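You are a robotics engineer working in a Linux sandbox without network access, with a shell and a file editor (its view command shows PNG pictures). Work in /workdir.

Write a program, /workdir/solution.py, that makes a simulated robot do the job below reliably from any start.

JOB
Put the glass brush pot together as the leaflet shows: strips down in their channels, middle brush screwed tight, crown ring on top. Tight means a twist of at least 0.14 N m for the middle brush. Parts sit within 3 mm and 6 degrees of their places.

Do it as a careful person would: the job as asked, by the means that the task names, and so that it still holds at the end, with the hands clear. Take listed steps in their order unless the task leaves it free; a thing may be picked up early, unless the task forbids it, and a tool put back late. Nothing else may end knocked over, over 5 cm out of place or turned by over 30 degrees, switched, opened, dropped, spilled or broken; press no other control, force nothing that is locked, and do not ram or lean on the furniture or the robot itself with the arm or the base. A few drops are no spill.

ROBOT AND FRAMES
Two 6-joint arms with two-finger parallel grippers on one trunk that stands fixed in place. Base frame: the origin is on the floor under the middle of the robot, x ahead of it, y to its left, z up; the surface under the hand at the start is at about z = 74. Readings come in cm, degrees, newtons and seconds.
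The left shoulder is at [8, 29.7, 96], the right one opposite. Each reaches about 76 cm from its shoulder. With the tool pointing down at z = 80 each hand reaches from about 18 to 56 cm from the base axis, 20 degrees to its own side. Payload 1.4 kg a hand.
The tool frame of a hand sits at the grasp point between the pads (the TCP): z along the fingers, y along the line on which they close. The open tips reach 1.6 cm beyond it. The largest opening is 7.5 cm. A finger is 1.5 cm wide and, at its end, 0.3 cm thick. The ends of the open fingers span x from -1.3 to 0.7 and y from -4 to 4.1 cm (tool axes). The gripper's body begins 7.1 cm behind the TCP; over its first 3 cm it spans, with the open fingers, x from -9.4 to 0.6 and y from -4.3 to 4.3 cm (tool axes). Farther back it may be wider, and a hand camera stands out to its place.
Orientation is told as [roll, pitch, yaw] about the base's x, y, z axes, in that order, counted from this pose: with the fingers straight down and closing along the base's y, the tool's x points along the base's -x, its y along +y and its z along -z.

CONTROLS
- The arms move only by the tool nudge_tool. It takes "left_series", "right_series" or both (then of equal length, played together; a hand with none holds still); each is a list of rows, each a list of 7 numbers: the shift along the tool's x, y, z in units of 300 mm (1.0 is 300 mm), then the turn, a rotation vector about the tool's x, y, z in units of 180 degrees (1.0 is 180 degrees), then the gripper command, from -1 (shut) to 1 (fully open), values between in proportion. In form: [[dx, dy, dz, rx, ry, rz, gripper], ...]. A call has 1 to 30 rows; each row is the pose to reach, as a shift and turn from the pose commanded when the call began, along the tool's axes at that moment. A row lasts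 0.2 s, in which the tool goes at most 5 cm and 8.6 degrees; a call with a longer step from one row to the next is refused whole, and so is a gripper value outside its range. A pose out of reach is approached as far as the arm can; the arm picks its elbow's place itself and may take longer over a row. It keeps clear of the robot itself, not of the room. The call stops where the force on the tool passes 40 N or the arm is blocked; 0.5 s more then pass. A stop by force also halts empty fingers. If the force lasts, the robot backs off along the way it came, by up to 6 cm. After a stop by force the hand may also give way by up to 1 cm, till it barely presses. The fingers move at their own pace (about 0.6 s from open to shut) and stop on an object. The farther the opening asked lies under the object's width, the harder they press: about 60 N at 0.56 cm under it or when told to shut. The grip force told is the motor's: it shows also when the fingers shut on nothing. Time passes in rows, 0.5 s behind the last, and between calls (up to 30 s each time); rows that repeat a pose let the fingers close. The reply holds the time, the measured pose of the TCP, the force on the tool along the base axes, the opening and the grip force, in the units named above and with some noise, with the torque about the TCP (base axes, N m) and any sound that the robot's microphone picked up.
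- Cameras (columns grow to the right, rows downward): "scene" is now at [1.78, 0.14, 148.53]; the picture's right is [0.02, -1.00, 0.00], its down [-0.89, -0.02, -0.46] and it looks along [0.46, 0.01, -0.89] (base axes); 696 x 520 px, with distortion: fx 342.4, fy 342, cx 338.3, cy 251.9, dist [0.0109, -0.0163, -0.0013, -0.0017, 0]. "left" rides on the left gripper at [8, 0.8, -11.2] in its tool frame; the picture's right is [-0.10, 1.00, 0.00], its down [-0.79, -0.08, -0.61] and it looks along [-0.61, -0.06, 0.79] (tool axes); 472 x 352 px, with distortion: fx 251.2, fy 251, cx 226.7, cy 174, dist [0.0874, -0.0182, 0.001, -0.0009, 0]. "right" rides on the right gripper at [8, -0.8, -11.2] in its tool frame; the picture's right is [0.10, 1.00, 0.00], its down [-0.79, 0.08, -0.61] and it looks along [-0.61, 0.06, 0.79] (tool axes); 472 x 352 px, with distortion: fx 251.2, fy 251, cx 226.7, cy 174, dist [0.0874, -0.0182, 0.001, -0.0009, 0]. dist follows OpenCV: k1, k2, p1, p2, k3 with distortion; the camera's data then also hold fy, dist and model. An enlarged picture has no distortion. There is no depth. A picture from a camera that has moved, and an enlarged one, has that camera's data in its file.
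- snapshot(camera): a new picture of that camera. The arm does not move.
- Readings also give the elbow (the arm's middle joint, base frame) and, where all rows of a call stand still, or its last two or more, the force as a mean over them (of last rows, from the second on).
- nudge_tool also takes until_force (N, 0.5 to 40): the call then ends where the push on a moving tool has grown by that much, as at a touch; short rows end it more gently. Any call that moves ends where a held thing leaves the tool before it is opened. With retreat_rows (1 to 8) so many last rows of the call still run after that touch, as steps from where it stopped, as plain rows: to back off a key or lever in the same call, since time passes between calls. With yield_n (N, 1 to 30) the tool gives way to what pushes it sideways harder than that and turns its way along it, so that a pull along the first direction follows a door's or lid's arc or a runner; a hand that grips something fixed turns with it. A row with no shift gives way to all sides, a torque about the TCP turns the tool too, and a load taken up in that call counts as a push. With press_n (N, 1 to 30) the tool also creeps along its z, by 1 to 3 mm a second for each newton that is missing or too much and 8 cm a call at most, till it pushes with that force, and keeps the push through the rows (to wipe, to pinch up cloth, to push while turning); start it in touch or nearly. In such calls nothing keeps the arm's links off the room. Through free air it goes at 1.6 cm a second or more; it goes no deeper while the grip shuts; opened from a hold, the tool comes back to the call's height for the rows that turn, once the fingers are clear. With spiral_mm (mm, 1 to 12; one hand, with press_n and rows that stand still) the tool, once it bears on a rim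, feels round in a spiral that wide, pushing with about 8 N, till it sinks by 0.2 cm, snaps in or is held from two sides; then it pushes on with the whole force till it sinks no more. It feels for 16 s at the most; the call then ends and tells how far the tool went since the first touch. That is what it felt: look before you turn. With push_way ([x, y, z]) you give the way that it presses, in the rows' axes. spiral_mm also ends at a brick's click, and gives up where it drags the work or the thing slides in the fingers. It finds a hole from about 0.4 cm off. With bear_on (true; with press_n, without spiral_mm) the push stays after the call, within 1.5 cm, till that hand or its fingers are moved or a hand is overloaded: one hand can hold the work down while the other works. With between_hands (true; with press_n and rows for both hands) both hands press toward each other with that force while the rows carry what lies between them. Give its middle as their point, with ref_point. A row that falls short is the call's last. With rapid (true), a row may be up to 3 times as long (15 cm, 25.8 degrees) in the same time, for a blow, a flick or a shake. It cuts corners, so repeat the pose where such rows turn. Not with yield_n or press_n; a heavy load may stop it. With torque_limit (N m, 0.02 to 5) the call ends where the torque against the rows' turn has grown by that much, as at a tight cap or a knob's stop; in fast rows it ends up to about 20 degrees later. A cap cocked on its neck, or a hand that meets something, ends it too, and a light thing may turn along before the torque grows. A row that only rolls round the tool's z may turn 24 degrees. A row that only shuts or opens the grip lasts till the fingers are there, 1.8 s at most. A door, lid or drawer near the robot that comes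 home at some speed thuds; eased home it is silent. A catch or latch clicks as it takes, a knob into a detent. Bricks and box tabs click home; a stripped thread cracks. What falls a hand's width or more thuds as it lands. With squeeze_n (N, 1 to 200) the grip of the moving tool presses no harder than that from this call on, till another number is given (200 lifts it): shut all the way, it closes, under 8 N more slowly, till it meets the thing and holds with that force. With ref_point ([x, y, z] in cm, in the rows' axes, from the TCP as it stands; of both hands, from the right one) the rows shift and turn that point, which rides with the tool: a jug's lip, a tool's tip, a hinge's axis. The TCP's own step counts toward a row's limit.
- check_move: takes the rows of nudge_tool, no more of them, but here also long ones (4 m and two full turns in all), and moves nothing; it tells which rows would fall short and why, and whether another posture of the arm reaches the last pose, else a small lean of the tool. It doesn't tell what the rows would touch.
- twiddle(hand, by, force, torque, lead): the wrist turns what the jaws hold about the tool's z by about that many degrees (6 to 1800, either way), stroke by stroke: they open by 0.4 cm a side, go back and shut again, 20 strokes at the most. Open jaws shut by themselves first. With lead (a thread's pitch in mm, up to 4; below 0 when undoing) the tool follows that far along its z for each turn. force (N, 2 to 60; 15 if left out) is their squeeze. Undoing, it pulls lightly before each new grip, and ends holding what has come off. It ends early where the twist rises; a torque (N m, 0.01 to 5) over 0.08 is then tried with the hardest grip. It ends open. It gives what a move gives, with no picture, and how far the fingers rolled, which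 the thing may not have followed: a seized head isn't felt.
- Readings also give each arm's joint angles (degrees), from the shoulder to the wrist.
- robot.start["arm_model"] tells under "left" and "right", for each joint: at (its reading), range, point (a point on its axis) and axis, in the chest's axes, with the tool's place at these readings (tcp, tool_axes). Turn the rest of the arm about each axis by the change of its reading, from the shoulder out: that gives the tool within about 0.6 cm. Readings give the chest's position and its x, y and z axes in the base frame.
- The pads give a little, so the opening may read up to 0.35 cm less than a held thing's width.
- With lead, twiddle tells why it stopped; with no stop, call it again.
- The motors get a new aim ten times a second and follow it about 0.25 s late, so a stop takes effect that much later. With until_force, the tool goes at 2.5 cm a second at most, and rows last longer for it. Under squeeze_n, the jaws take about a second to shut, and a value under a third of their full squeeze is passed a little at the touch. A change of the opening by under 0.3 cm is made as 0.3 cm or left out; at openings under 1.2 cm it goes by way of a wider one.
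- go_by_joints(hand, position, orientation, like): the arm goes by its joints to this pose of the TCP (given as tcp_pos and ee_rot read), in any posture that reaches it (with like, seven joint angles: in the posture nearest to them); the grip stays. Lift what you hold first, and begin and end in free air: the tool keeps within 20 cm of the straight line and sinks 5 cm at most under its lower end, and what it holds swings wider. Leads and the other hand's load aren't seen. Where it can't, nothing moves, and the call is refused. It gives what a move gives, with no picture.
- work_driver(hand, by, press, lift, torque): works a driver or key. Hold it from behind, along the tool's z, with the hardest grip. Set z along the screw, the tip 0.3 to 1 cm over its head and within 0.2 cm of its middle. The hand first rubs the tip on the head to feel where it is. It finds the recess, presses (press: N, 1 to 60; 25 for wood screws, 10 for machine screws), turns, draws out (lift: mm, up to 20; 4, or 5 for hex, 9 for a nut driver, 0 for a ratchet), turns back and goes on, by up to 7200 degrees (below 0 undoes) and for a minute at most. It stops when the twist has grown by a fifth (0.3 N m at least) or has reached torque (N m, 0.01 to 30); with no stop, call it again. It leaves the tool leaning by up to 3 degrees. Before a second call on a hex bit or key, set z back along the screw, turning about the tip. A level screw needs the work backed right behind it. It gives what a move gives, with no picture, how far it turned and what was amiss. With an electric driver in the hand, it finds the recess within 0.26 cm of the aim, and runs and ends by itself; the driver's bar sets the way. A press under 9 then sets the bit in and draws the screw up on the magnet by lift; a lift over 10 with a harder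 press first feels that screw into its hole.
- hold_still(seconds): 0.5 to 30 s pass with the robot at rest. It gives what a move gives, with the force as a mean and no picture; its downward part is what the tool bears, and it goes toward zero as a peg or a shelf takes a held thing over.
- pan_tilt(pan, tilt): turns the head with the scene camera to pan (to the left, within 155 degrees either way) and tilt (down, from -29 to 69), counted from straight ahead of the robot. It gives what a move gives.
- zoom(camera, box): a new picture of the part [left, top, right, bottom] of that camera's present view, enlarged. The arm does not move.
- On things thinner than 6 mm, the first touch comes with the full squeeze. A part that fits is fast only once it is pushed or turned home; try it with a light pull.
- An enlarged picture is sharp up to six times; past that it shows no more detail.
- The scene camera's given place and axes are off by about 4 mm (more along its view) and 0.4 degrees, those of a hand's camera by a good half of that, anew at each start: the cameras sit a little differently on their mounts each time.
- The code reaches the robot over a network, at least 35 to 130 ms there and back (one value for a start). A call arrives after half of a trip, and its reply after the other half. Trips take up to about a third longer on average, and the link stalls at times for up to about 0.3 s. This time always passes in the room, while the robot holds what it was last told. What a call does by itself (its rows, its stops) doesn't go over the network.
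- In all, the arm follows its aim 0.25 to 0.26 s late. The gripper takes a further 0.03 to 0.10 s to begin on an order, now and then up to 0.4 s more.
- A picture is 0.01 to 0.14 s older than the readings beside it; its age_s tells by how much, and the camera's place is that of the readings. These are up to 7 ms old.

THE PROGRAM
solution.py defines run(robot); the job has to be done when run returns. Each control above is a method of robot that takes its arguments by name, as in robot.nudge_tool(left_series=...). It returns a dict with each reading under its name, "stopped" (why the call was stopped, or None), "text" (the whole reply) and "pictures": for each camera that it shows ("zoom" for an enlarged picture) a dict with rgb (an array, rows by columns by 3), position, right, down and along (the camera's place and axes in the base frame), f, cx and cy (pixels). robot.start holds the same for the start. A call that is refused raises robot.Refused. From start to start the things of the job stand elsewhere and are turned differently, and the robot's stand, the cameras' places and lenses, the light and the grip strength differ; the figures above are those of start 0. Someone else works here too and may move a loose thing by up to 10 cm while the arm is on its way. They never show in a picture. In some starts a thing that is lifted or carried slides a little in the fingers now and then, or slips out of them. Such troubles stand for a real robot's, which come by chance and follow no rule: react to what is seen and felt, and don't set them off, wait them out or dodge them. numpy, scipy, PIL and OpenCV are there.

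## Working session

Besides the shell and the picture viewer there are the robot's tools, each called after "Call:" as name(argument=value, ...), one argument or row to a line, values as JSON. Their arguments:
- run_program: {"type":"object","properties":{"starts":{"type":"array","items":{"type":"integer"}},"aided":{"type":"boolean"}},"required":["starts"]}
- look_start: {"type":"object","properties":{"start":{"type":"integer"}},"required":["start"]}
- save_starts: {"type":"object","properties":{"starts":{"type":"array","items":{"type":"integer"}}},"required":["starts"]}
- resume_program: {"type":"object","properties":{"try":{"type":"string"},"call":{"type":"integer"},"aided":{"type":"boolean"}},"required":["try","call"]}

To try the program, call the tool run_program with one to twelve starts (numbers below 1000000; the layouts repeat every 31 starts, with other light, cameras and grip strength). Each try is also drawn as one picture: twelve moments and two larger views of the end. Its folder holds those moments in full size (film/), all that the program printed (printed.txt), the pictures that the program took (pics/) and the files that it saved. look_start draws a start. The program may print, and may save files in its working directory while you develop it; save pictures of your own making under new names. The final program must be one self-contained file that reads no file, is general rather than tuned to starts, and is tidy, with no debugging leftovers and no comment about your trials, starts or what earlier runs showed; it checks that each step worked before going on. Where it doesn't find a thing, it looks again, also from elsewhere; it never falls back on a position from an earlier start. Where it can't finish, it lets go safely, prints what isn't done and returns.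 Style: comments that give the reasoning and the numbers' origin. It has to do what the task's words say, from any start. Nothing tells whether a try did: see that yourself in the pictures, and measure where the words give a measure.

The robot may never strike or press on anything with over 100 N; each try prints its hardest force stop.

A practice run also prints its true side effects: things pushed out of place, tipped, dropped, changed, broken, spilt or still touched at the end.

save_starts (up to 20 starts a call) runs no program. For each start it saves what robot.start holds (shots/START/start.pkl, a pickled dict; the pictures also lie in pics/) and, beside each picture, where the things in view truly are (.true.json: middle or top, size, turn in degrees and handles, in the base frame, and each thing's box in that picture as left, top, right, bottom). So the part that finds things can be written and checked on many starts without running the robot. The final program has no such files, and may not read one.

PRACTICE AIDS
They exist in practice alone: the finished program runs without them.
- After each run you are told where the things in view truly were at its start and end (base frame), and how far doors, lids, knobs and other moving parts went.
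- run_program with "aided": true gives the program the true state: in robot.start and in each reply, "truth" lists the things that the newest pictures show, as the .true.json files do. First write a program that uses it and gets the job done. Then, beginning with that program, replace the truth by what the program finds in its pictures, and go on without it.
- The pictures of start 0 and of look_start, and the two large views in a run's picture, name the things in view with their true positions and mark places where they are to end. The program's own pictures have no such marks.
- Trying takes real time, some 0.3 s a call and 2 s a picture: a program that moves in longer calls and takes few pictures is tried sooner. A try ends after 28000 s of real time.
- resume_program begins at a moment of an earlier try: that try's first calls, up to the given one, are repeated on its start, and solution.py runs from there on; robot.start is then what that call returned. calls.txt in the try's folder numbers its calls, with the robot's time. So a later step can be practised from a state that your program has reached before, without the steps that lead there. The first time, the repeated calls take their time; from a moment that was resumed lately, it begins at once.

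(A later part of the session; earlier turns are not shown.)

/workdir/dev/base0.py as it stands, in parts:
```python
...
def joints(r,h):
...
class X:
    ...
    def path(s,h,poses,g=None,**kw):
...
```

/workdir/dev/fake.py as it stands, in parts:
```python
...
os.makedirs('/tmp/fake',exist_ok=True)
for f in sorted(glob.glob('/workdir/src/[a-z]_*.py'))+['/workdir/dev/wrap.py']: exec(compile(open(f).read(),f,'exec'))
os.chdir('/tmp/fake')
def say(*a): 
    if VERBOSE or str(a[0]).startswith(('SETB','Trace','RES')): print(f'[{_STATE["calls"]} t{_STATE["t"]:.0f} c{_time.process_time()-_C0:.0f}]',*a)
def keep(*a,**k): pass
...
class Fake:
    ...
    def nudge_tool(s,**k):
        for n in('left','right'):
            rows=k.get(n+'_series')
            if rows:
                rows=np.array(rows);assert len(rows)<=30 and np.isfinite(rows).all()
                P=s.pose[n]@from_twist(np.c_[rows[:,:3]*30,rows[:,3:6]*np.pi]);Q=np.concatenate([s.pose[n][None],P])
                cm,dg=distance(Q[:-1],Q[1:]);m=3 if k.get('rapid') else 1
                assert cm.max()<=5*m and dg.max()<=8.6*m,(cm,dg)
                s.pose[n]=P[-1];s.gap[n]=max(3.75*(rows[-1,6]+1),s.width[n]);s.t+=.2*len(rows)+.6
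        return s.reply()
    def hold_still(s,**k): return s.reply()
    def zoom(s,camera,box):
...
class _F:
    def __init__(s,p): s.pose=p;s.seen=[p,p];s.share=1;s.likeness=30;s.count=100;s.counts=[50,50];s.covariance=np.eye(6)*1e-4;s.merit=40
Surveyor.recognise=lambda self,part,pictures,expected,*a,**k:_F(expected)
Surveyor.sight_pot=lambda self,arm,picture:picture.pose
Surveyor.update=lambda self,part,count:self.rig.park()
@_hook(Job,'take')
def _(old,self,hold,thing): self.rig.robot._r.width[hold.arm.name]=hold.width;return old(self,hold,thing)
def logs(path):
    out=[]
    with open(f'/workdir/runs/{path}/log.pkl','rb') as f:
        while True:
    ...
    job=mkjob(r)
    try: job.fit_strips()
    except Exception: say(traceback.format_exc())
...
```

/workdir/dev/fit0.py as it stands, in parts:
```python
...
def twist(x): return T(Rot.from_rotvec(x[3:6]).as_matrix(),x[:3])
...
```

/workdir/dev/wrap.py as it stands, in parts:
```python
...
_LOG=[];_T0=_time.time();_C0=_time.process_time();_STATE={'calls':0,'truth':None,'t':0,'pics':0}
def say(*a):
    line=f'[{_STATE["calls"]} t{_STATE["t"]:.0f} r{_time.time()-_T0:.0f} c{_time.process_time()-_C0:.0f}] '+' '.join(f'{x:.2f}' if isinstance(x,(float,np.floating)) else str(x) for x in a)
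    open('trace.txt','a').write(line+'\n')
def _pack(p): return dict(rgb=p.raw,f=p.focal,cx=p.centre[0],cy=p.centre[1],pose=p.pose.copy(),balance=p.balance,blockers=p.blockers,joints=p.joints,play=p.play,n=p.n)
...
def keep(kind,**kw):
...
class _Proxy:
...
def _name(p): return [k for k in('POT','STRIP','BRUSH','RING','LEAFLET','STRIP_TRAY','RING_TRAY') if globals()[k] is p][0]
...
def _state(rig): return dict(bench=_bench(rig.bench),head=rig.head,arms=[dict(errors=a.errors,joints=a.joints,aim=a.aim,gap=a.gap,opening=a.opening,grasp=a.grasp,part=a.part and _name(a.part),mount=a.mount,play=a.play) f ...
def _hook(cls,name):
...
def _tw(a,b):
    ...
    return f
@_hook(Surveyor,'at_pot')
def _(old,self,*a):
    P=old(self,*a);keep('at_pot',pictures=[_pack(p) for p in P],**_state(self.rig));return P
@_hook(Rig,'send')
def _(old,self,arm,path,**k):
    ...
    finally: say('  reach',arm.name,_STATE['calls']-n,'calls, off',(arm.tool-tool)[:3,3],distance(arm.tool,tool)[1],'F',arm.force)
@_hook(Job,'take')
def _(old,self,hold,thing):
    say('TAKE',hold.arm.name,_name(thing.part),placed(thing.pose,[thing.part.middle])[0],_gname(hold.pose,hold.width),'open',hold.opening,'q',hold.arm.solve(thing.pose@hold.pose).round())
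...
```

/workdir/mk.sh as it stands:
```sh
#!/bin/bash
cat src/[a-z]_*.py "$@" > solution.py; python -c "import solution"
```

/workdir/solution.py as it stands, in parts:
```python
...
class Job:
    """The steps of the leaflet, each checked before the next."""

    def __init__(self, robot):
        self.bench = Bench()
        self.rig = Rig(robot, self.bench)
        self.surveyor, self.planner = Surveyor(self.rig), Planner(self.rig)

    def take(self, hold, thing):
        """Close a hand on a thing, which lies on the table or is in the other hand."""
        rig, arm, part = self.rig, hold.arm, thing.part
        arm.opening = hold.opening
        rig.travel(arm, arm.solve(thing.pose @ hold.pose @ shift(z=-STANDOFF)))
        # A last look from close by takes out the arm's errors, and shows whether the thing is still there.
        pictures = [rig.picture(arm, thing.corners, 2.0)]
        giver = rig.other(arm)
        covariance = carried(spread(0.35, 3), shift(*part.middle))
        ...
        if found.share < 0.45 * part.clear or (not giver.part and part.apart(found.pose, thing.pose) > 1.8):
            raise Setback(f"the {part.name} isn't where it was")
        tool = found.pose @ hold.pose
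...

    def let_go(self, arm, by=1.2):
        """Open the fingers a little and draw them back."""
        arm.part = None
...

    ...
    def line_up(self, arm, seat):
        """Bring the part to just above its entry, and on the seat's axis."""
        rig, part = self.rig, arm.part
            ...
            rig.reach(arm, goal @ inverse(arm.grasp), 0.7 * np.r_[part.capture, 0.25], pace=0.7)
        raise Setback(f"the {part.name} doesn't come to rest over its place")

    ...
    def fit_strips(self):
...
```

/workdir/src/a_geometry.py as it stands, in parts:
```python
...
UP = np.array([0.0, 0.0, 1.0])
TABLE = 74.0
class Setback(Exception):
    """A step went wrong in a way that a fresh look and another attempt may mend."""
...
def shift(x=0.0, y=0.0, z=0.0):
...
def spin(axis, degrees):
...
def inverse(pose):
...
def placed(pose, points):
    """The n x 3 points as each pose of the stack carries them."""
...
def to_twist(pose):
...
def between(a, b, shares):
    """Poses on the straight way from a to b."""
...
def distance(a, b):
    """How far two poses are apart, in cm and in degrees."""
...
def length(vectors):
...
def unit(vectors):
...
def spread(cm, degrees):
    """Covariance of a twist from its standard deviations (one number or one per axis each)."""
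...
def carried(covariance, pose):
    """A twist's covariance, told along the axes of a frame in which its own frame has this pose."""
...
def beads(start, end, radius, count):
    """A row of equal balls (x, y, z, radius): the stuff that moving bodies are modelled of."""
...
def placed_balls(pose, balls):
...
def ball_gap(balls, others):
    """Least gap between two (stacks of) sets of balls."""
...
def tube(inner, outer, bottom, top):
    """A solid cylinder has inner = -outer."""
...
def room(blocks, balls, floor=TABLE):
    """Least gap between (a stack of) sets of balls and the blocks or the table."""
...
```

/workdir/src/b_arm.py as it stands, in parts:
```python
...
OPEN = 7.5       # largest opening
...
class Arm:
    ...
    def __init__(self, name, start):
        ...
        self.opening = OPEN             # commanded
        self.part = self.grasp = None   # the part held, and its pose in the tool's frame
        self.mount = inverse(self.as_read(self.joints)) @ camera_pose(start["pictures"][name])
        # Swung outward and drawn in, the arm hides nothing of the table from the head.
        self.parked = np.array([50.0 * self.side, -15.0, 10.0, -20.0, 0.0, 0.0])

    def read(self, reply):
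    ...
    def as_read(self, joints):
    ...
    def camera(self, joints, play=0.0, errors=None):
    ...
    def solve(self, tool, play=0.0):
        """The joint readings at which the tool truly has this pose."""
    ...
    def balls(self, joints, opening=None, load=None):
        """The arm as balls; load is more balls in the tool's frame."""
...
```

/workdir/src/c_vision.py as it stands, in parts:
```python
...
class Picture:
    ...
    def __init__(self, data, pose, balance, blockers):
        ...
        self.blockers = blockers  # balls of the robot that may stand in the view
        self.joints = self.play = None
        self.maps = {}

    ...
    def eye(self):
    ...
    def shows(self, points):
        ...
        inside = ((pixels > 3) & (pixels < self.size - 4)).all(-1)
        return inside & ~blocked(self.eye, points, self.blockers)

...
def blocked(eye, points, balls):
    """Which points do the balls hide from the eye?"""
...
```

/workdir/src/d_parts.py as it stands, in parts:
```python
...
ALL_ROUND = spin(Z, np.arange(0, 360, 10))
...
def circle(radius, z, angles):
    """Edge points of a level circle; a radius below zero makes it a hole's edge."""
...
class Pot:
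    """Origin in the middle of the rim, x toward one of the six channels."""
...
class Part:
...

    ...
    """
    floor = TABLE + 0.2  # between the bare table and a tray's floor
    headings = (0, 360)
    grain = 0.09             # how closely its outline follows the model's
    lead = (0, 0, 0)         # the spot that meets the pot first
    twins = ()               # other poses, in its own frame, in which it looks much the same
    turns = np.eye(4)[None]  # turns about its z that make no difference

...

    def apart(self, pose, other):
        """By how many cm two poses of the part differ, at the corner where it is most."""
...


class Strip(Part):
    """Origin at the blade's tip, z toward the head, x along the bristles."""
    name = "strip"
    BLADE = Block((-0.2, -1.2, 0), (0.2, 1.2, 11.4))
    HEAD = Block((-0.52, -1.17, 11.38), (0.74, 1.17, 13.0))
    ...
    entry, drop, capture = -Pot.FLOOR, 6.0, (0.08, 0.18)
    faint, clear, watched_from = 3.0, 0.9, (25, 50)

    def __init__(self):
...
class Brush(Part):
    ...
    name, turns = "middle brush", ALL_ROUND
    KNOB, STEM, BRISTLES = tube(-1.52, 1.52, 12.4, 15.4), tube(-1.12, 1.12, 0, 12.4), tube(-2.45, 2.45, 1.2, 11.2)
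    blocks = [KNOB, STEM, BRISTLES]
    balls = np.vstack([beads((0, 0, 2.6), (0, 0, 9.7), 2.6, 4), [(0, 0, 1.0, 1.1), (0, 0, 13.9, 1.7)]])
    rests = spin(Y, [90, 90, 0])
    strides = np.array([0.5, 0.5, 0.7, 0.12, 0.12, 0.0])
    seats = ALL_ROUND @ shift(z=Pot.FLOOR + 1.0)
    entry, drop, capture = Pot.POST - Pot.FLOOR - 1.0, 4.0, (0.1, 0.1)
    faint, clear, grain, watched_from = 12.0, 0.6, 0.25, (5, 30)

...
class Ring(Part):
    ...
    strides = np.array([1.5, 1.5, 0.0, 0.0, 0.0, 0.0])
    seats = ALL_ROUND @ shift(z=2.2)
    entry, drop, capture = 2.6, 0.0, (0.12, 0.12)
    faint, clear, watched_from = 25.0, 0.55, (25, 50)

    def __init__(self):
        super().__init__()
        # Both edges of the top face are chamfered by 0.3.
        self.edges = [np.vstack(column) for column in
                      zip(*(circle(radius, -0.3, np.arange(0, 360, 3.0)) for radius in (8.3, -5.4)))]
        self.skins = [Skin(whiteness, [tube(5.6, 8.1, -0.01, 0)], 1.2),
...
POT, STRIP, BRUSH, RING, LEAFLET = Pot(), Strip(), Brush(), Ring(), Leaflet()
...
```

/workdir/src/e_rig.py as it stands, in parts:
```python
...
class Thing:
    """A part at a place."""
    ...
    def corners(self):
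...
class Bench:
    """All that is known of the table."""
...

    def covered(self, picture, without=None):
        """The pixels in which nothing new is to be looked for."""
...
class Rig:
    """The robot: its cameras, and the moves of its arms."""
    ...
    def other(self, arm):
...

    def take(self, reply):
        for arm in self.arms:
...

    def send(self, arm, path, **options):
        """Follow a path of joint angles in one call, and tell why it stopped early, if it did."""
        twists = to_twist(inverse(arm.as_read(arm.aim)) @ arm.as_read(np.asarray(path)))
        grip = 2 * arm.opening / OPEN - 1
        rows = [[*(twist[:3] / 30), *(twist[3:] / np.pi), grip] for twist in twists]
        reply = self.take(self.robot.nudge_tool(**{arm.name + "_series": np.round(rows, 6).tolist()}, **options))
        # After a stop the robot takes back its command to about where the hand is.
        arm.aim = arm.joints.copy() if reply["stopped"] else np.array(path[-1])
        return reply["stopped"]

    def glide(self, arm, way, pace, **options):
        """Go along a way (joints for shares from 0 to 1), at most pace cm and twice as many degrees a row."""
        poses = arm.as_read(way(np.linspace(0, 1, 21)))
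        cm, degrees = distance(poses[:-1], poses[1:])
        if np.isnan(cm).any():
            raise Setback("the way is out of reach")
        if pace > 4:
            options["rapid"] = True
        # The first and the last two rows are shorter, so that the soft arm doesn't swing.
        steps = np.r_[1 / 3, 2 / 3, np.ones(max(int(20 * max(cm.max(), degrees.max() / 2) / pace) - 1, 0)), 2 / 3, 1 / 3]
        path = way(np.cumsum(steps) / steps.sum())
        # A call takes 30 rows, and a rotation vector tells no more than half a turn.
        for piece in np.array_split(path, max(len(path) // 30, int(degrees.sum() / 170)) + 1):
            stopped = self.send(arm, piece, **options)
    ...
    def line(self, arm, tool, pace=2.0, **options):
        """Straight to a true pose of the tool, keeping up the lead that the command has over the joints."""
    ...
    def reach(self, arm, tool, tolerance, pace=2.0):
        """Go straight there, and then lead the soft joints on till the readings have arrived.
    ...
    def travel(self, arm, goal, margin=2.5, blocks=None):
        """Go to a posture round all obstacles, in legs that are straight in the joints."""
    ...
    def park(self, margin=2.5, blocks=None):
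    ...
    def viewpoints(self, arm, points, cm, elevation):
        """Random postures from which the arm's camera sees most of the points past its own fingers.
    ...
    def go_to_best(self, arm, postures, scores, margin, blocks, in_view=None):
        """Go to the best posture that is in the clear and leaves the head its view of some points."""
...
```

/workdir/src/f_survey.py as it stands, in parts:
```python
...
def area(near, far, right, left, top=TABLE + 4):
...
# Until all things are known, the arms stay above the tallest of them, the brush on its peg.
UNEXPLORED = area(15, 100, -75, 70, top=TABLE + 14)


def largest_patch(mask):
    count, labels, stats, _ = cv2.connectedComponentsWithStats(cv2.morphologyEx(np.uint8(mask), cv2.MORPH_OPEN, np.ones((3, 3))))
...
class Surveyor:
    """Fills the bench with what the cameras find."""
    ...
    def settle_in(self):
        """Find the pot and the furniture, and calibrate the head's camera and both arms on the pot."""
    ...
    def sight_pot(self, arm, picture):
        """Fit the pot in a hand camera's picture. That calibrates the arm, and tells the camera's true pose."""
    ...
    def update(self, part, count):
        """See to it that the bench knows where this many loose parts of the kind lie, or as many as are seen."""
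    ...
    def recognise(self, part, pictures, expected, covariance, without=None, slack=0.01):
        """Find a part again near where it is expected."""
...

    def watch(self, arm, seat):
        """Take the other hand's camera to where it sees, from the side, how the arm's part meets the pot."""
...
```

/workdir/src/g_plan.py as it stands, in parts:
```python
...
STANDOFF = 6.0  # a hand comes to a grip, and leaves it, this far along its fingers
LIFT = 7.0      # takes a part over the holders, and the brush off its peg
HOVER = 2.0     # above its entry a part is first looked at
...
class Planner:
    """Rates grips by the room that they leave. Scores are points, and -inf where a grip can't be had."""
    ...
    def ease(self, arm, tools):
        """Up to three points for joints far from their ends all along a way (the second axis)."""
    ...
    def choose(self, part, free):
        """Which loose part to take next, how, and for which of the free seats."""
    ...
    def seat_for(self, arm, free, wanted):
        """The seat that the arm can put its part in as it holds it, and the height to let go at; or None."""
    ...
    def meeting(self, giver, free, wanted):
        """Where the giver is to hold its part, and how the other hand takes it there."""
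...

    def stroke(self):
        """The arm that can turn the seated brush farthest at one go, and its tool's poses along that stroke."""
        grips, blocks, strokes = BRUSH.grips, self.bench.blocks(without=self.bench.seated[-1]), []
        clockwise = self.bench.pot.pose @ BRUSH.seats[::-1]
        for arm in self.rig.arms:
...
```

```bash
cd /workdir && sed -n 118,138p runs/014_start14/calls.txt | tr '\n' ';'; sed -n 168,190p runs/014_start14/calls.txt | tr '\n' ';'; echo; ./py - <<'E'
from dev.lib import *
for e in log('014_start14'):
    if e['kind']=='send' and (119<=e['n']<=132 or 163<e['n']<184): print(e['n'],e['t'],len(e['path']),e['options'],e['gap'],e['torque'],(e['path'][-1]-e['q']).round(1) if not e['stopped'] else 'stop')
E
```

```text
118 144.7 s zoom;119 145.7 s nudge_tool;120 149.9 s nudge_tool;121 151.3 s nudge_tool;122 152.1 s nudge_tool;123 154.5 s nudge_tool;124 162.2 s nudge_tool;125 162.2 s zoom;126 163.3 s nudge_tool;127 167.5 s nudge_tool;128 168.9 s nudge_tool;129 171.3 s nudge_tool;130 178.6 s nudge_tool;131 178.7 s zoom;132 179.7 s nudge_tool;133 183.9 s nudge_tool;134 185.3 s nudge_tool;135 187.7 s nudge_tool;136 195.3 s nudge_tool;137 195.4 s zoom;138 196.5 s nudge_tool;168 282.1 s nudge_tool;169 282.2 s zoom;170 283.2 s nudge_tool;171 287.2 s nudge_tool;172 288.6 s nudge_tool;173 289.4 s nudge_tool;174 291.9 s nudge_tool;175 292.9 s nudge_tool;176 293.0 s zoom;177 294.1 s nudge_tool;178 295.5 s nudge_tool;179 296.9 s nudge_tool;180 299.3 s nudge_tool;181 300.4 s nudge_tool;182 300.5 s zoom;183 301.5 s nudge_tool;184 302.3 s nudge_tool;185 303.6 s nudge_tool;186 305.4 s nudge_tool;187 306.9 s nudge_tool;188 309.7 s nudge_tool;189 311.1 s nudge_tool;190 311.2 s zoom;
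119 145.7 1 {} 5.43 [ 0.04 -0.04  0.03] [-0.1  0.5 -0.6  1.1  0.3 -0.4]
120 149.9 18 {} 5.43 [ 0.03  0.03 -0.04] [-0.2  0.5 -0.5  0.6  0.3  0.3]
121 151.3 4 {} 5.43 [0.02 0.01 0.  ] [-0.2 -0.1 -0.   0.1 -0.1 -0.1]
122 152.1 1 {} 5.43 [0.01 0.01 0.  ] [-0.1 -0.2 -0.1  0.  -0.3 -0.2]
123 154.5 1 {'squeeze_n': 20} 3.12 [ 0.01  0.02 -0.01] [-0.1  0.3 -0.6  0.7  0.  -0.1]
124 162.2 27 {'torque_limit': 0.2} 3.12 [-0.12  0.06  0.02] [ 0.1  0.7 -0.8  1.1 -0.2 -0.6]
126 163.3 1 {} 5.43 [-0.02  0.01  0.09] [-0.   0.7 -0.8  0.8  0.2 -0.6]
127 167.5 18 {} 5.43 [-0.04 -0.07 -0.07] [-0.2  0.4 -0.5  0.6  0.1  0.3]
128 168.9 4 {} 5.43 [ 0.03  0.   -0.02] [-0.2 -0.   0.3 -0.5 -0.  -0.1]
129 171.3 1 {'squeeze_n': 20} 3.15 [ 0.06 -0.14 -0.06] [-0.1  0.1 -0.1  0.3  0.1 -0.1]
130 178.6 27 {'torque_limit': 0.2} 3.15 [ 0.17 -0.12  0.1 ] [-0.1  0.3  0.   0.6  0.  -0.5]
132 179.7 1 {} 5.34 [ 0.03  0.   -0.02] [-0.   0.3  0.1  0.4  0.1 -0.3]
164 266.0 1 {} 5.4 [-0.01  0.04  0.01] [-0.1  0.6 -0.8  0.9  0.1 -0.4]
165 270.2 18 {} 5.4 [-0.01  0.02 -0.05] [-0.4  0.7 -0.7  0.6  0.5  0.5]
166 271.7 4 {} 5.4 [-0.01 -0.05  0.02] [-0.3  0.5 -0.6  0.5  0.3  0.2]
167 274.1 1 {'squeeze_n': 20} 3.18 [ 0.06 -0.07 -0.03] [-0.1  0.2 -0.2  0.1  0.1 -0.1]
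168 282.1 27 {'torque_limit': 0.2} 3.15 [ 0.03  0.15 -0.15] stop
170 283.2 1 {} 5.37 [-0.04  0.    0.02] [ 0.  -0.   0.1 -0.2 -0.   0.1]
171 287.2 17 {} 5.37 [ 0.01  0.02 -0.01] [-0.2  0.4 -0.4  0.2  0.2  0. ]
172 288.6 4 {} 5.37 [ 0.09 -0.04  0.01] [-0.3  0.1 -0.5  0.3 -0.  -0.1]
173 289.4 1 {} 5.37 [ 0.03 -0.03 -0.01] [-0.3 -0.2 -0.2 -0.1 -0.1 -0.3]
174 291.9 1 {'squeeze_n': 20} 3.12 [ 0.04 -0.13 -0.06] [-0.1 -0.2  0.1 -0.3 -0.1 -0.3]
175 292.9 27 {'torque_limit': 0.2} 3.12 [-0.02  0.03 -0.18] stop
177 294.1 1 {} 5.43 [-0.02  0.02 -0.04] [-0.1 -0.1  0.5 -0.6  0.1 -0.2]
178 295.5 4 {} 5.43 [-0.01 -0.02 -0.04] [-0.2  0.5 -0.5  0.5 -0.   0.2]
179 296.9 4 {} 5.43 [-0.03  0.01 -0.01] [-0.   0.   0.3 -0.5 -0.3 -0.6]
180 299.3 1 {'squeeze_n': 20} 3.12 [-0.1  -0.07 -0.04] [-0.1 -0.   0.1 -0.1 -0.3 -0.7]
181 300.4 28 {'torque_limit': 0.2} 3.09 [ 0.06  0.09 -0.01] stop
183 301.5 1 {} 5.4 [0.   0.01 0.01] [ 0. -0. -0.  0.  0.  0.]
```

View /workdir/runs/014_start14/film.png

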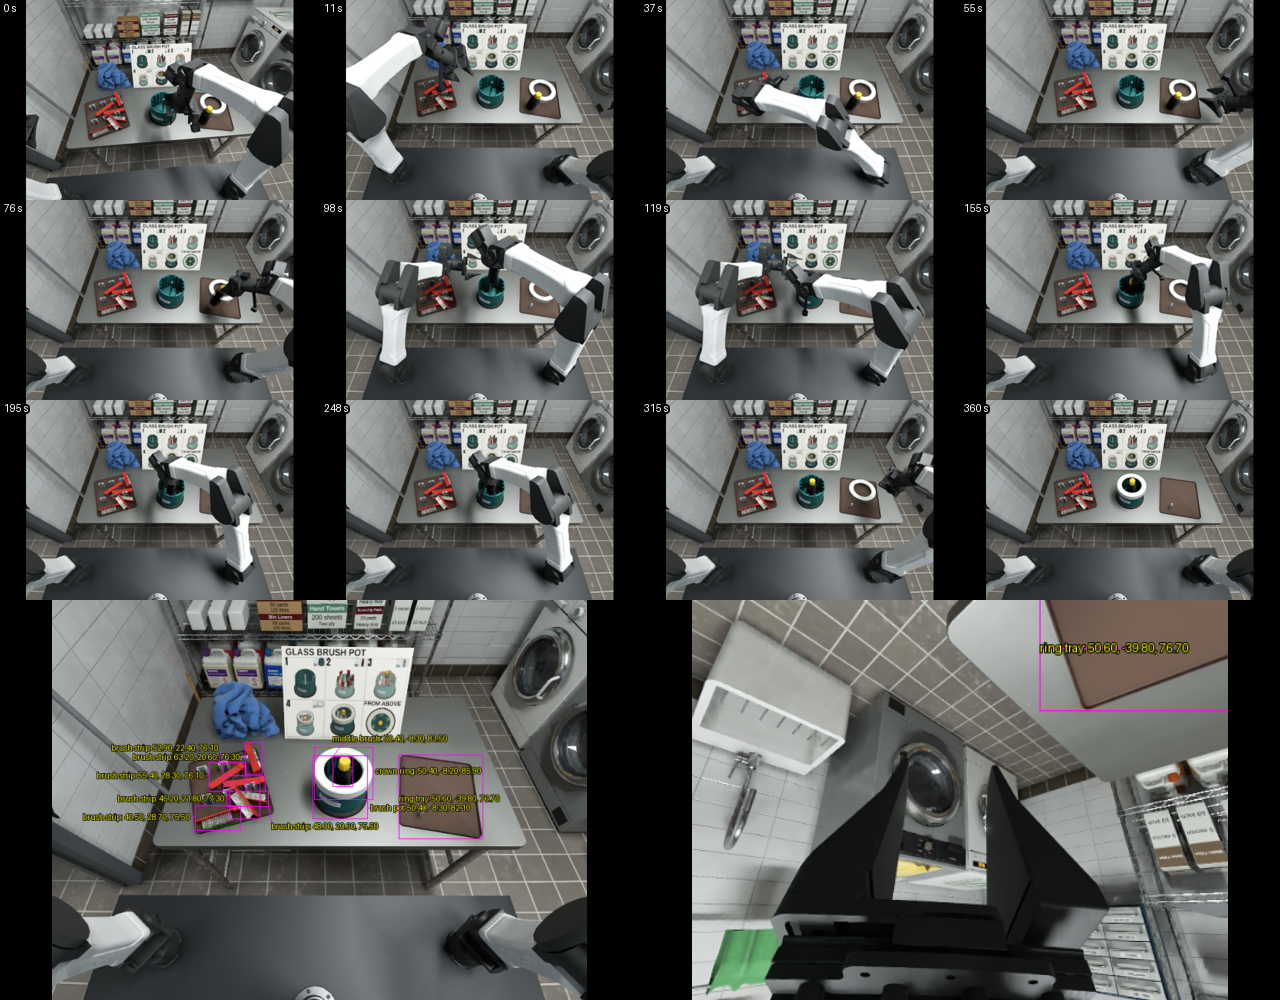

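```bash
cd /workdir && cat > /tmp/ed.py <<'E'
from dev.ed import *
# ---- parts
sub('d','''tube(-1.12, 1.12, 0, 12.4), tube(-2.45, 2.45, 1.2, 11.2)''','''tube(-1.15, 1.15, 0, 12.4), tube(-2.52, 2.52, 0.7, 11.3)''')
sub('d','''beads((0, 0, 2.6), (0, 0, 9.7), 2.6, 4)''','''beads((0, 0, 2.5), (0, 0, 9.7), 2.6, 4)''')
sub('d','''    seats = ALL_ROUND @ shift(z=Pot.FLOOR + 1.0)
    entry, drop, capture = Pot.POST - Pot.FLOOR - 1.0, 4.0, (0.1, 0.1)
''','''    THREAD = 0.4  # it comes to rest this far above its seat, and is screwed the rest of the way
    seats = ALL_ROUND @ shift(z=Pot.FLOOR)
    entry, drop, capture = Pot.POST - Pot.FLOOR, 4.0, (0.15, 0.15)
''')
sub('d','''    seats = ALL_ROUND @ shift(z=2.2)
    entry, drop, capture = 2.6, 0.0, (0.12, 0.12)
''','''    seats = ALL_ROUND @ shift(z=1.9)
    entry, drop, capture = 2.6, 0.0, (0.15, 0.15)
''')
sub('d','''circle(radius, -0.3, np''','''circle(radius, -0.4, np''')
sub('d','''chamfered by 0.3.''','''chamfered by 0.4.''')
sub('d','''    lead = (0, 0, 0)         # the spot that meets the pot first
''','')
# ---- pictures can disregard what is inside the pot
sub('c','''        self.joints = self.play = None
''','''        self.lowest = 0.0         # what lies lower counts as hidden
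        self.joints = self.play = None
''')
sub('c','''        return inside & ~blocked(''','''        return inside & (points[:, Z] > self.lowest) & ~blocked(''')
# ---- rig
cut('e','    def take(self, reply)','    def glide(','''    def send(self, arm, path, **options):
        """Follow a path of joint angles in one call, and tell why it stopped early, if it did."""
        twists = to_twist(inverse(arm.as_read(arm.aim)) @ arm.as_read(np.asarray(path)))
        if np.isnan(twists).any():
            raise Setback("the way is out of reach")
        grip = 2 * arm.opening / OPEN - 1
        rows = [[*(twist[:3] / 30), *(twist[3:] / np.pi), grip] for twist in twists]
        try:
            reply = self.robot.nudge_tool(**{arm.name + "_series": np.round(rows, 6).tolist()}, **options)
        except self.robot.Refused as why:
            raise Setback(f"a move was refused ({why})") from why
        for each in self.arms:
            each.read(reply)
        # After a stop the robot takes back its command to where the hand is.
        arm.aim = arm.joints.copy() if reply["stopped"] else np.array(path[-1])
        for each in self.arms:
            # Nothing that is held here is thinner than a strip's blade, 0.4.
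            if each.part and each.gap < 0.2:
                part, each.part = each.part, None
                raise Setback(f"the {part.name} slipped out of the {each.name} hand")
        return reply["stopped"]

''')
sub('e','''        poses = arm.as_read(way(np.linspace(0, 1, 21)))
        cm, degrees = distance(poses[:-1], poses[1:])
        if np.isnan(cm).any():
''','''        poses = arm.as_read(way(np.linspace(0, 1, 21)))
        cm, degrees = distance(poses[:-1], poses[1:])
        if np.isnan(cm).any():
''')
sub('e','''        twists = to_twist(inverse(arm.as_read(arm.aim)) @ arm.as_read(np.asarray(path)))
        if np.isnan(twists).any():
            raise Setback("the way is out of reach")
''','''        if np.isnan(path).any():
            raise Setback("the way is out of reach")
        twists = to_twist(inverse(arm.as_read(arm.aim)) @ arm.as_read(np.asarray(path)))
''')
# ---- survey
cut('f','    def watch(self',None,'''    def watch(self, arm, seat, unlike=None):
        """Take the other hand's camera to where it sees, from the side, how the arm's part meets the pot."""
        rig, part, watcher = self.rig, arm.part, self.rig.other(arm)
        entry = seat[:3, 3] + part.entry * UP
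        body = part.balls[np.linspace(0, len(part.balls) - 1, 8).astype(int), :3]
        marks = np.vstack([placed(arm.tool @ arm.grasp, body), placed(self.bench.pot.pose, POT.rim[::2]), [entry] * 3])
        postures, eyes, shares = rig.viewpoints(watcher, marks, (22, 38), part.watched_from)
        holder, sights = arm.balls(arm.joints), unit(eyes - entry)
        scores = np.array([-40 * blocked(eye, marks, holder).mean() for eye in eyes]) + 60 * shares
        scores -= length(eyes - entry) / 3
        if unlike is not None:
            scores += 40 * np.minimum(length(np.cross(sights, unit(unlike - entry))), 0.85)
        elif part is STRIP:
            # Across the head's line of sight, and above all along the blade, where the slot is narrow.
            scores += 10 * length(np.cross(sights, unit(rig.head[:3, 3] - entry))) - 25 * (sights @ seat[:3, X]) ** 2
        for thing in self.bench.seated:
            scores -= 4 * np.maximum(2.5 - length(np.cross(placed(thing.pose, [(0, 0, 12.2)]) - entry, sights)), 0)
        # The holder's arm needs room on its way down too.
        lowered = arm.balls(arm.solve(shift(z=-part.entry / 2) @ arm.tool @ shift(z=-STANDOFF / 2)))
        scores -= 20 * np.maximum(5 - ball_gap(watcher.balls(postures), lowered), 0)
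        # Where the pot isn't made out, the calibrated arm still tells the camera's pose to about 0.2 cm.
        self.correction = np.eye(4)
        for _ in range(2):
            rig.go_to_best(watcher, postures, scores, 2.5, self.bench.blocks())
            picture = rig.picture(watcher, placed(self.bench.pot.pose, POT.rim), 1.5)
            true = self.sight_pot(watcher, picture)
            if true is not None:
                self.correction = true @ inverse(watcher.camera(watcher.joints, watcher.play))
                return
            scores -= 30 * (length(eyes - picture.eye) < 10)

    def at_pot(self, camera, points):
        """A picture of what stands over the pot, by the watching hand or (camera is None) by the head."""
        picture = self.rig.picture(camera, points[points[:, Z] > Pot.RIM - 6], 2.0)
        picture.lowest = Pot.RIM
        if camera:
            picture.pose = self.correction @ picture.pose
        return picture

    def see_held(self, arm, doubts, earlier=()):
        """Find the arm's part over the pot; what that differs from the readings is put down to the grasp.

        The doubts are the spreads of the grasp to try in turn. Earlier pictures count too if the arm hasn't moved.
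        """
        part, expected = arm.part, arm.tool @ arm.grasp
        pictures = [self.at_pot(camera, placed(expected, part.balls[:, :3])) for camera in (self.rig.other(arm), None)]
        for doubt in doubts:
            found = self.recognise(part, pictures + list(earlier), expected, carried(doubt, inverse(arm.grasp)))
            if found.share > 0.55 * part.clear:
                arm.grasp = inverse(arm.tool) @ found.pose
                return found, pictures[0]
        raise Setback(f"the {part.name} isn't where the hand should hold it")

    def measure_grasp(self, arm, seat):
        """Look from two sides at the part that hovers over a seat: with the head or, where the hand hides it, twice."""
        self.watch(arm, seat)
        grasp = arm.grasp
        found, first = self.see_held(arm, (GRIPPED, SLID))
        # The brush's frayed outline tells too little from above, however much of it is seen.
        if found.counts[1] < 25 or arm.part is BRUSH:
            self.watch(arm, seat, unlike=first.eye)
            arm.grasp = between(grasp, arm.grasp, 0.5)
            self.see_held(arm, (GRIPPED, SLID), [first])

    def find_seated(self, part):
        """Ask the head which seats hold a part; one that sticks out or lies askew counts as loose."""
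        rig, bench = self.rig, self.bench
        rig.park()
        picture = self.at_pot(None, placed(bench.pot.pose, tube(0, 7, 0, 4).corners()))
        bench.seated = [thing for thing in bench.seated if thing.part is not part]
        bench.loose = [thing for thing in bench.loose if not bench.in_pot(thing)]
        free = []
        for index, seat in enumerate(bench.pot.pose @ part.seats[:part.count]):
            found = search(part, [picture], seat, part.leeway, 0.5, 15, 0.85 * part.clear)
            miss = inverse(seat) @ found.pose
            if found.share < 0.6 * part.clear or found.count < 15:
                free.append(index)
            elif length(miss[:3, 3]) < 0.3 + BRUSH.THREAD * (part is BRUSH) and miss[Z, Z] > np.cos(np.radians(4)):
                bench.seated.append(Thing(part, found.pose))
            else:
                free.append(index)
                bench.loose.append(Thing(part, found.pose))
        return free
''')
sub('f','''def largest_patch(''','''# Spreads of a grasp in the tool's axes: as it comes out of a pick (a part pivots most easily about
# the line on which the fingers close), once it has been measured, and after it has slid.
GRIPPED, MEASURED, SLID = spread(0.4, (2.5, 6, 2.5)), spread(0.08, 0.6), spread((1.0, 0.4, 1.0), (4, 20, 4))


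def largest_patch(''')
sub('f','''UNEXPLORED = area(15, 100, -75, 70, top=TABLE + 14)


''','''UNEXPLORED = area(15, 100, -75, 70, top=TABLE + 14)
''')
sub('e','''    def covered(self''','''    def in_pot(self, thing):
        return length((placed(thing.pose, [thing.part.middle])[0] - self.pot.pose[:3, 3])[:2]) < 7.8

    def covered(self''')
sub('d','''    name = "strip"
''','''    name, count = "strip", 6
''')
sub('d','''    faint, clear, watched_from = 3.0, 0.9, (25, 50)
''','''    leeway = spread((0.05, 0.05, 1.5), 0.3)
    faint, clear, watched_from = 3.0, 0.9, (25, 50)
''')
sub('d','''    faint, clear, grain, watched_from = 12.0''','''    leeway = spread((0.05, 0.05, 1.0), 0.2)
    faint, clear, grain, watched_from = 12.0''')
sub('d','''    faint, clear, watched_from = 25.0''','''    leeway = spread((0.3, 0.3, 0.6), (3, 3, 1))
    faint, clear, watched_from = 25.0''')
sub('d','''    floor = TABLE + 0.2  #''','''    count = 1
    floor = TABLE + 0.2  #''')
# ---- planner
sub('g','''    def stroke(self):''','''    def resting_place(self, arm):
        """The tool's pose that lays the arm's part down just above a free spot of the table."""
        part, random, blocks = arm.part, self.rig.random, self.bench.blocks()
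        poses = shift(*random.uniform((28, -50), (60, 45), (3000, 2)).T) @ spin(Z, random.uniform(0, 360, 3000))
        poses = poses @ random.choice([rest for rest in part.rests if part is RING or rest[Z, Z] < 0.1], 3000)
        poses = poses @ shift(*-part.middle)
        poses[:, Z, 3] += TABLE + 1.0 - placed(poses, part.corners)[..., Z].min(-1)
        tools = poses @ inverse(arm.grasp)
        way = np.stack([tools, tools @ shift(z=-STANDOFF), shift(z=LIFT) @ tools], 1)
        live = np.flatnonzero(self.ease(arm, way) > 1)[:400]
        gaps = np.minimum(self.gaps(arm, way[live], arm.gap + 1.5, blocks).min(1, initial=9) * 3,
                          room(blocks, placed_balls(poses[live], part.balls), floor=0))
        if not len(live) or gaps.max() < 0:
            raise Setback(f"there is no place to lay the {part.name} down")
        return tools[live[(np.minimum(gaps, 4) - length(tools[live, :3, 3] - (40, 0, TABLE)) / 20).argmax()]]

    def stroke(self):''')
sub('g','''grips, blocks, strokes = BRUSH.grips, self.bench.blocks(without=self.bench.seated[-1]), []
        clockwise = self.bench.pot.pose @ BRUSH.seats[::-1]''','''grips, blocks, strokes = BRUSH.grips, self.bench.blocks(without=brush), []
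        clockwise = shift(z=BRUSH.THREAD / 2) @ self.bench.pot.pose @ BRUSH.seats[::-1]''')
sub('g','def stroke(self):','def stroke(self, brush):')
E
./py /tmp/ed.py
cat > src/h_job.py <<'E'


# ---------------------------------------------------------------- the job

# The stop on torque counts from the start of a stroke, where the reading is off by up to 0.1 N m;
# 0.3 leaves the 0.14 that is asked for well behind even then.
TIGHT = 0.3


class Job:
    """The steps of the leaflet, each checked before the next."""

    def __init__(self, robot):
        self.bench = Bench()
        self.rig = Rig(robot, self.bench)
        self.surveyor, self.planner = Surveyor(self.rig), Planner(self.rig)
        self.attempt = None  # the tool's pose that the present step is after
        self.undone = ["strips down in their channels", "middle brush on its post", "middle brush tight", "crown ring on top"]

    def do(self):
        self.persist(self.surveyor.settle_in, 3)
        # These two are in the arms' way from the start.
        for part in (BRUSH, RING):
            self.persist(lambda: self.surveyor.update(part, 1), 3)
        for step, setbacks in ((lambda: self.fit_all(STRIP), 20), (lambda: self.fit_all(BRUSH), 8),
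                               (self.tighten, 4), (lambda: self.fit_all(RING), 8)):
            self.persist(step, setbacks)
            self.undone.pop(0)

    def persist(self, step, setbacks):
        """Do a step, mending so many setbacks on the way."""
        for count in range(setbacks + 1):
            try:
                if count:
                    self.draw_back()
                return step()
            except Setback as why:
                print(f"Setback: {why}.")
                if count == setbacks:
                    raise
                if self.attempt is not None:
                    self.planner.mishaps.append(self.attempt)
                    self.attempt = None

    @property
    def holder(self):
        return next((arm for arm in self.rig.arms if arm.part), None)

    def draw_back(self):
        """After a setback: lift a held part clear, take empty hands off what they are at, and park them."""
        rig = self.rig
        for arm in sorted(rig.arms, key=lambda arm: arm.part is not None):
            if arm.part:
                self.lift(arm, 0)
            elif arm.engaged:
                self.let_go(arm)
        for arm in rig.arms:
            if self.holder and not arm.part:
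                rig.travel(arm, arm.parked)

    def take(self, hold, thing):
        """Close a hand on a thing, which lies on the table or is in the other hand."""
        rig, arm, part = self.rig, hold.arm, thing.part
        self.attempt, arm.opening = thing.pose @ hold.pose, hold.opening
        rig.travel(arm, arm.solve(self.attempt @ shift(z=-STANDOFF)))
        # A last look from close by takes out the arm's errors, and shows whether the thing is still there.
        pictures = [rig.picture(arm, thing.corners, 2.0)]
        giver = rig.other(arm)
        covariance = carried(spread(0.35, 3), shift(*part.middle))
        if giver.part:
            pictures.append(rig.picture(None, thing.corners, 2.0))
            covariance = carried(spread(0.5, (3, 8, 3)), inverse(giver.grasp))
        found = self.surveyor.recognise(part, pictures, thing.pose, covariance, thing, slack=0.3)
        if found.share < 0.45 * part.clear or (not giver.part and part.apart(found.pose, thing.pose) > 1.8):
            raise Setback(f"the {part.name} isn't where it was")
        self.close_on(arm, found.pose @ hold.pose, hold.width, 200)
        arm.part, arm.grasp, giver.part = part, inverse(hold.pose), None

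    def close_on(self, arm, tool, width, squeeze):
        """From the standoff, go in along the fingers and shut them on something of that width."""
        rig, arm.engaged = self.rig, True
        rig.reach(arm, tool @ shift(z=-2.5), (0.25, 0.2, 0.5))
        rig.reach(arm, tool, 0.15, pace=1.0)
        rig.grip(arm, 0, squeeze_n=squeeze)
        # The pads give by up to 0.35.
        if not -0.5 < arm.gap - width < 0.35:
            raise Setback(f"the fingers closed to {arm.gap:.1f} cm on something {width:.1f} cm wide")

    def let_go(self, arm, by=1.2):
        """Open the fingers a little and draw them back."""
        arm.part = None
        if arm.opening == 0:
            self.rig.grip(arm, arm.gap + by + 0.2)
        arm.engaged = False
        self.rig.line(arm, arm.tool @ shift(z=-STANDOFF))

    def lift(self, arm, height):
        """Raise the held part by that much, and in any case off the table and out of the pot."""
        held = Thing(arm.part, arm.tool @ arm.grasp)
        clear = Pot.RIM + (Pot.POST if arm.part is not STRIP else 0) + HOVER if self.bench.in_pot(held) else TABLE + 5
        height = max(height, clear - held.corners[:, Z].min())
        if height > 0.3 and self.rig.line(arm, shift(z=height) @ arm.tool):
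            raise Setback(f"the {arm.part.name} didn't come along")

    def pick_up(self, part, free):
        """Take the loose part that is easiest to get to one of the free seats, and tell which seat that is."""
        self.surveyor.update(part, len(free) if part is STRIP else 1)
        thing, hold, seat = self.planner.choose(part, free)
        self.rig.travel(self.rig.other(hold.arm), self.rig.other(hold.arm).parked)
        try:
            self.take(hold, thing)
        finally:
            self.bench.loose.remove(thing)
        self.lift(hold.arm, LIFT)
        return seat

    def pass_on(self, free, wanted):
        """Give the held part to the other hand, which takes it by a grip that suits a seat better."""
        rig, giver = self.rig, self.holder
        pose, hold = self.planner.meeting(giver, free, wanted)
        rig.travel(giver, giver.solve(pose @ inverse(giver.grasp)))
        self.take(hold, Thing(giver.part, giver.tool @ giver.grasp))
        self.let_go(giver, 2.0)
        rig.travel(giver, giver.parked)

    def lay_down(self):
        rig, arm = self.rig, self.holder
        tool = self.planner.resting_place(arm)
        rig.travel(arm, arm.solve(shift(z=LIFT) @ tool))
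        rig.line(arm, tool, pace=1.0)
        self.let_go(arm)

    def fit_all(self, part):
        """Fill the part's seats. Which are filled is never taken on trust, but seen anew after each part."""
        free, wanted = None, None
        for _ in range(3 * part.count + 2):
            if not self.holder:
                free = self.surveyor.find_seated(part)
                if not free:
                    return
                self.free = free if part is STRIP else list(range(len(part.seats)))
                self.fumbles = 0
                wanted = self.pick_up(part, self.free)
            # A part that has failed to go in three times as it is held gets a fresh start on the table.
            self.fumbles += 1
            choice = None
            if self.fumbles <= 3:
                choice = self.planner.seat_for(self.holder, self.free, wanted)
                for _ in range(2 if part is STRIP else 0):
                    if not choice:
                        self.pass_on(self.free, wanted)
                        choice = self.planner.seat_for(self.holder, self.free, wanted)
            if choice:
                self.put_in(self.holder, self.bench.pot.pose @ part.seats[choice[0]], choice[1])
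            else:
                self.lay_down()
        raise Setback(f"the {part.name} doesn't stay in its place")

    def line_up(self, arm, seat):
        """Bring the part to just above its entry, and on the seat's axis."""
        rig, part = self.rig, arm.part
        rig.travel(arm, arm.solve(shift(z=part.entry + HOVER) @ seat @ inverse(arm.grasp)))
        self.surveyor.measure_grasp(arm, seat)
        goal, tolerance = shift(z=part.entry + 0.45) @ seat, np.r_[part.capture, 0.25]
        for _ in range(5):
            rig.reach(arm, goal @ inverse(arm.grasp), 0.7 * tolerance, pace=0.7)
            miss = to_twist(inverse(goal) @ self.surveyor.see_held(arm, (MEASURED, GRIPPED, SLID))[0].pose)
            if (abs(miss) < np.r_[tolerance, np.radians((1.5, 1.5, 2.5))]).all():
                return
        raise Setback(f"the {part.name} doesn't come to rest over its place")

    def put_in(self, arm, seat, release):
        """Enter the part, see that it has entered, lower it to the release height and let it slide home."""
        rig, part = self.rig, arm.part

        def lower(height, pace):
            if rig.line(arm, shift(z=height) @ seat @ inverse(arm.grasp), pace):
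                raise Setback(f"the {part.name} met something on its way in")

        self.attempt = seat @ inverse(arm.grasp)
        self.line_up(arm, seat)
        # The soft arm trails by up to 1 cm, so it is sent 2.2 deep to get at least 1 deep.
        lower(part.entry - 0.6, 0.35)
        lower(part.entry - 2.2, 0.6)
        miss = to_twist(inverse(seat) @ self.surveyor.see_held(arm, (GRIPPED, SLID))[0].pose)
        if miss[Z] > part.entry - 1.0 or (abs(miss[:2]) > 3.5 * np.array(part.capture)).any():
            raise Setback(f"the {part.name} missed its place")
        lower(release + BRUSH.THREAD * (part is BRUSH), 1.0)
        self.let_go(arm)
        self.bench.seated.append(Thing(part, seat))
        self.attempt = None

    def tighten(self):
        """Turn the knob clockwise stroke by stroke, till a stroke with a fresh grip is stopped by the torque at once.

        A hand can't stand upright over the pot, so it goes round the post's axis aslant.
        """
        rig, pot = self.rig, self.bench.pot.pose
        brush = next(thing for thing in self.bench.seated if thing.part is BRUSH)
        rig.park()
        arm, tools = self.planner.stroke(brush)
        span, width = 10 * (len(tools) - 1), BRUSH.grips.widths[0]

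        def go_round(degrees, down, pace, **options):
            start, lead = arm.tool, arm.aim - arm.joints
            stopped = rig.glide(arm, lambda shares: lead + arm.solve(
                pot @ shift(z=-down * np.minimum(4 * shares, 1)) @ spin(Z, degrees * shares) @ inverse(pot) @ start), pace, **options)
            return stopped, distance(start, arm.tool)[1]

        self.attempt, arm.opening = tools[0], width + 2.4
        rig.travel(arm, arm.solve(tools[0] @ shift(z=-STANDOFF)))
        self.close_on(arm, tools[0], width, 25)
        # The thread is about three turns long; five are allowed for.
        for _ in range(5 * 360 // span):
            # Aimed 0.3 lower, the soft arm bears on the thread with about 1 N.
            stopped, turned = go_round(-span, 0.3, 3, torque_limit=TIGHT)
            if stopped and "torque" not in stopped:
                raise Setback(f"the hand was stopped as it turned the knob ({stopped})")
            if stopped and turned < 10:
                break
            rig.grip(arm, width + 2.4)
            go_round(turned, 0, 6)
            rig.reach(arm, tools[0], 0.2)
            rig.grip(arm, 0)
        else:
            raise Setback("the middle brush doesn't get tight")
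        self.let_go(arm, 2.2)
        self.attempt = None
        self.surveyor.find_seated(BRUSH)
        if not any(thing.part is BRUSH and thing.pose[Z, 3] < Pot.RIM + Pot.FLOOR + 0.3 for thing in self.bench.seated):
            raise Setback("the middle brush is tight before it is down")

    def wind_up(self):
        """Leave nothing in the hands, and the hands clear of everything."""
        for step in (self.draw_back, self.lay_down, self.rig.park):
            try:
                if self.holder or step != self.lay_down:
                    step()
            except Setback as why:
                print(f"Setback: {why}.")


def run(robot):
    job = Job(robot)
    try:
        job.do()
        print("The brush pot is put together.")
    except Setback:
        job.wind_up()
        print("Not done: " + "; ".join(job.undone) + ".")
E
./py - <<'E'
from dev.ed import *
sub('b','''        self.part = self.grasp = None   # the part held, and its pose in the tool's frame
''','''        self.part = self.grasp = None   # the part held, and its pose in the tool's frame
        self.engaged = False            # the fingers are round something, or on their way to it
''')
cut('dev/wrap.py',"@_hook(Surveyor,'at_pot')","@_hook(Rig,'send')",'')
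s=open('dev/wrap.py').read()+'''
def _b(word): return [(t['centre'],t['yaw'],t['tilt']) for t in (_STATE['truth'] or []) if word in t['name']]
def _terr(rig,part,pose):
    T=[t for t in (_STATE['truth'] or []) if part.name in t['name']];P=[t for t in (_STATE['truth'] or []) if t['name']=='brush pot']
    if not T or not P: return ''
    c=placed(pose,[part.middle])[0];c[:2]+=np.array(P[0]['centre'][:2])-rig.bench.pot.pose[:2,3]
    return min((c-t['centre'] for t in T),key=length)
@_hook(Surveyor,'see_held')
def _(old,self,arm,*a):
    r=old(self,arm,*a);say('  held off seat',_tw(_STATE['seat'],r[0].pose),'vs truth',_terr(self.rig,arm.part,r[0].pose));return r
@_hook(Job,'put_in')
def _(old,self,arm,seat,release):
    _STATE['seat']=seat;old(self,arm,seat,release);say('  released at',release)
_search=search
def search(model,pictures,expected,*a):
    f=_search(model,pictures,expected,*a)
    if model is not POT:
        _STATE.setdefault('seats',[]).append('%.2f/%d/%.2f'%(f.share,f.count,(inverse(expected)@f.pose)[2,3]));_STATE['seatpic']=pictures[0]
    return f
@_hook(Surveyor,'find_seated')
def _(old,self,part):
    _STATE['seats']=[];r=old(self,part);say('SEATS',part.name,r,*_STATE['seats']);keep('seats',part=_name(part),pictures=[_pack(_STATE['seatpic'])],**_state(self.rig));return r
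@_hook(Job,'lay_down')
def _(old,self): say('LAY DOWN');return old(self)
_print=print
def print(*a): say('PRINT',*a);_print(*a)
_run=run
def run(robot):
    try: _run(_Proxy(robot))
    except Exception: say(traceback.format_exc());raise
    finally: say('done')
'''
open('dev/wrap.py','w').write(s)
E
cat > dev/e8.py <<'E'
_glide=Rig.glide
def _g(self,arm,way,pace,**k):
    s=arm.tool;T0=arm.torque;r=_glide(self,arm,way,pace,**k)
    if 'torque_limit' in k:
        self.picture(None,placed(self.bench.pot.pose,POT.rim),1);say('stroke',k,'turned',distance(s,arm.tool)[1],'gap',arm.gap,'T0',T0,'T',arm.torque,_b('middle'))
    return r
Rig.glide=_g
E
cat > dev/e9.py <<'E'
def _do(self):
    self.surveyor.settle_in()
    for part in (BRUSH,RING): self.surveyor.update(part,1)
    self.persist(lambda:self.fit_all(BRUSH),4)
    self.persist(self.tighten,1)
    global TIGHT
    for TIGHT in (.4,.55,.75,1.0,1.4):
        say('TIGHT',TIGHT);self.persist(self.tighten,0)
Job.do=_do
_close=Job.close_on
Job.close_on=lambda self,arm,tool,width,squeeze:_close(self,arm,tool,width,squeeze if TIGHT<.35 else 200)
E
./mk.sh dev/wrap.py dev/e8.py dev/e9.py; ./py - <<'E'
from dev.ed import *
sub('dev/fake.py',"Surveyor.update=lambda self,part,count:self.rig.park()\n","""Surveyor.update=lambda self,part,count:self.rig.park()
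Surveyor.settle_in=lambda self:None
def _fs(self,part):
    self.rig.park();return [i for i,s in enumerate(self.bench.pot.pose@part.seats[:part.count]) if not any(t.part is part and length(t.pose[:3,3]-s[:3,3])<1 for t in self.bench.seated)]
Surveyor.find_seated=_fs
""")
sub('dev/fake.py',"s.likeness=30;s.count=100;s.counts=[50,50]","s.likeness=30;s.count=100;s.counts=[50,np.random.randint(60)]")
sub('dev/fake.py',"        return s.reply()\n    def hold_still","""        r=s.reply()
        if 'torque_limit' in k:
            s.turns=getattr(s,'turns',0)+1
            if s.turns>2:
                for n in('left','right'):
                    if k.get(n+'_series'): s.pose[n]=Q[1]
                r=s.reply();r['stopped']='torque'
        return r
    def hold_still""")
sub('dev/fake.py',"    try: job.fit_strips()","    try: job.do()")
sub('dev/fake.py',"startswith(('SETB','Trace','RES')): print(","startswith(('SETB','Trace','RES','PRINT','LAY')): _print(")
sub('dev/fake.py',"""@_hook(Job,'take')
def _(old,self,hold,thing): self.rig.robot._r.width[hold.arm.name]=hold.width;return old(self,hold,thing)""","""@_hook(Job,'close_on')
def _(old,self,arm,tool,width,sq): self.rig.robot._r.width[arm.name]=width;return old(self,arm,tool,width,sq)""")
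sub('dev/fake.py',"def say(*a): ","_print=__import__('builtins').print\ndef say(*a): ")
E
timeout 500 ./py dev/fake.py 012_start14 012_start2 | tail -40 | cut -c1-200
```

```text
[478 t257 c50] PRINT Setback: no strip is within reach.
Setback: no strip is within reach.
[478 t257 c50] PRINT Setback: no strip is within reach.
Setback: no strip is within reach.
[478 t257 c50] PRINT Setback: no strip is within reach.
Setback: no strip is within reach.
[478 t257 c50] PRINT Setback: no strip is within reach.
Setback: no strip is within reach.
[478 t257 c50] PRINT Setback: no strip is within reach.
Setback: no strip is within reach.
[478 t257 c50] PRINT Setback: no strip is within reach.
Setback: no strip is within reach.
[478 t257 c50] Traceback (most recent call last):
  File "/workdir/dev/fake.py", line 68, in <module>
    try: job.do()
         ~~~~~~^^
  File "/workdir/src/h_job.py", line 27, in do
    self.persist(step, setbacks)
    ~~~~~~~~~~~~^^^^^^^^^^^^^^^^
  File "/workdir/src/h_job.py", line 36, in persist
    return step()
  File "/workdir/src/h_job.py", line 25, in <lambda>
    for step, setbacks in ((lambda: self.fit_all(STRIP), 20), (lambda: self.fit_all(BRUSH), 8),
                                    ~~~~~~~~~~~~^^^^^^^
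  File "/workdir/src/h_job.py", line 143, in fit_all
    wanted = self.pick_up(part, self.free)
  File "/workdir/src/h_job.py", line 108, in pick_up
    thing, hold, seat = self.planner.choose(part, free)
                        ~~~~~~~~~~~~~~~~~~~^^^^^^^^^^^^
  File "/workdir/dev/wrap.py", line 35, in <lambda>
    setattr(cls,name,lambda self,*a,**k:f(old,self,*a,**k))
                                        ~^^^^^^^^^^^^^^^^^
  File "/workdir/dev/wrap.py", line 77, in _
    keep('choose',part=_name(part),free=list(free),mishaps=list(self.mishaps),**_state(self.rig));return old(self,part,free)
                                                                                                         ~~~^^^^^^^^^^^^^^^^
  File "/workdir/src/g_plan.py", line 120, in choose
    raise Setback(f"no {part.name} is within reach")
Setback: no strip is within reach

[478 t257 c50] RESULT 012_start2 5
```

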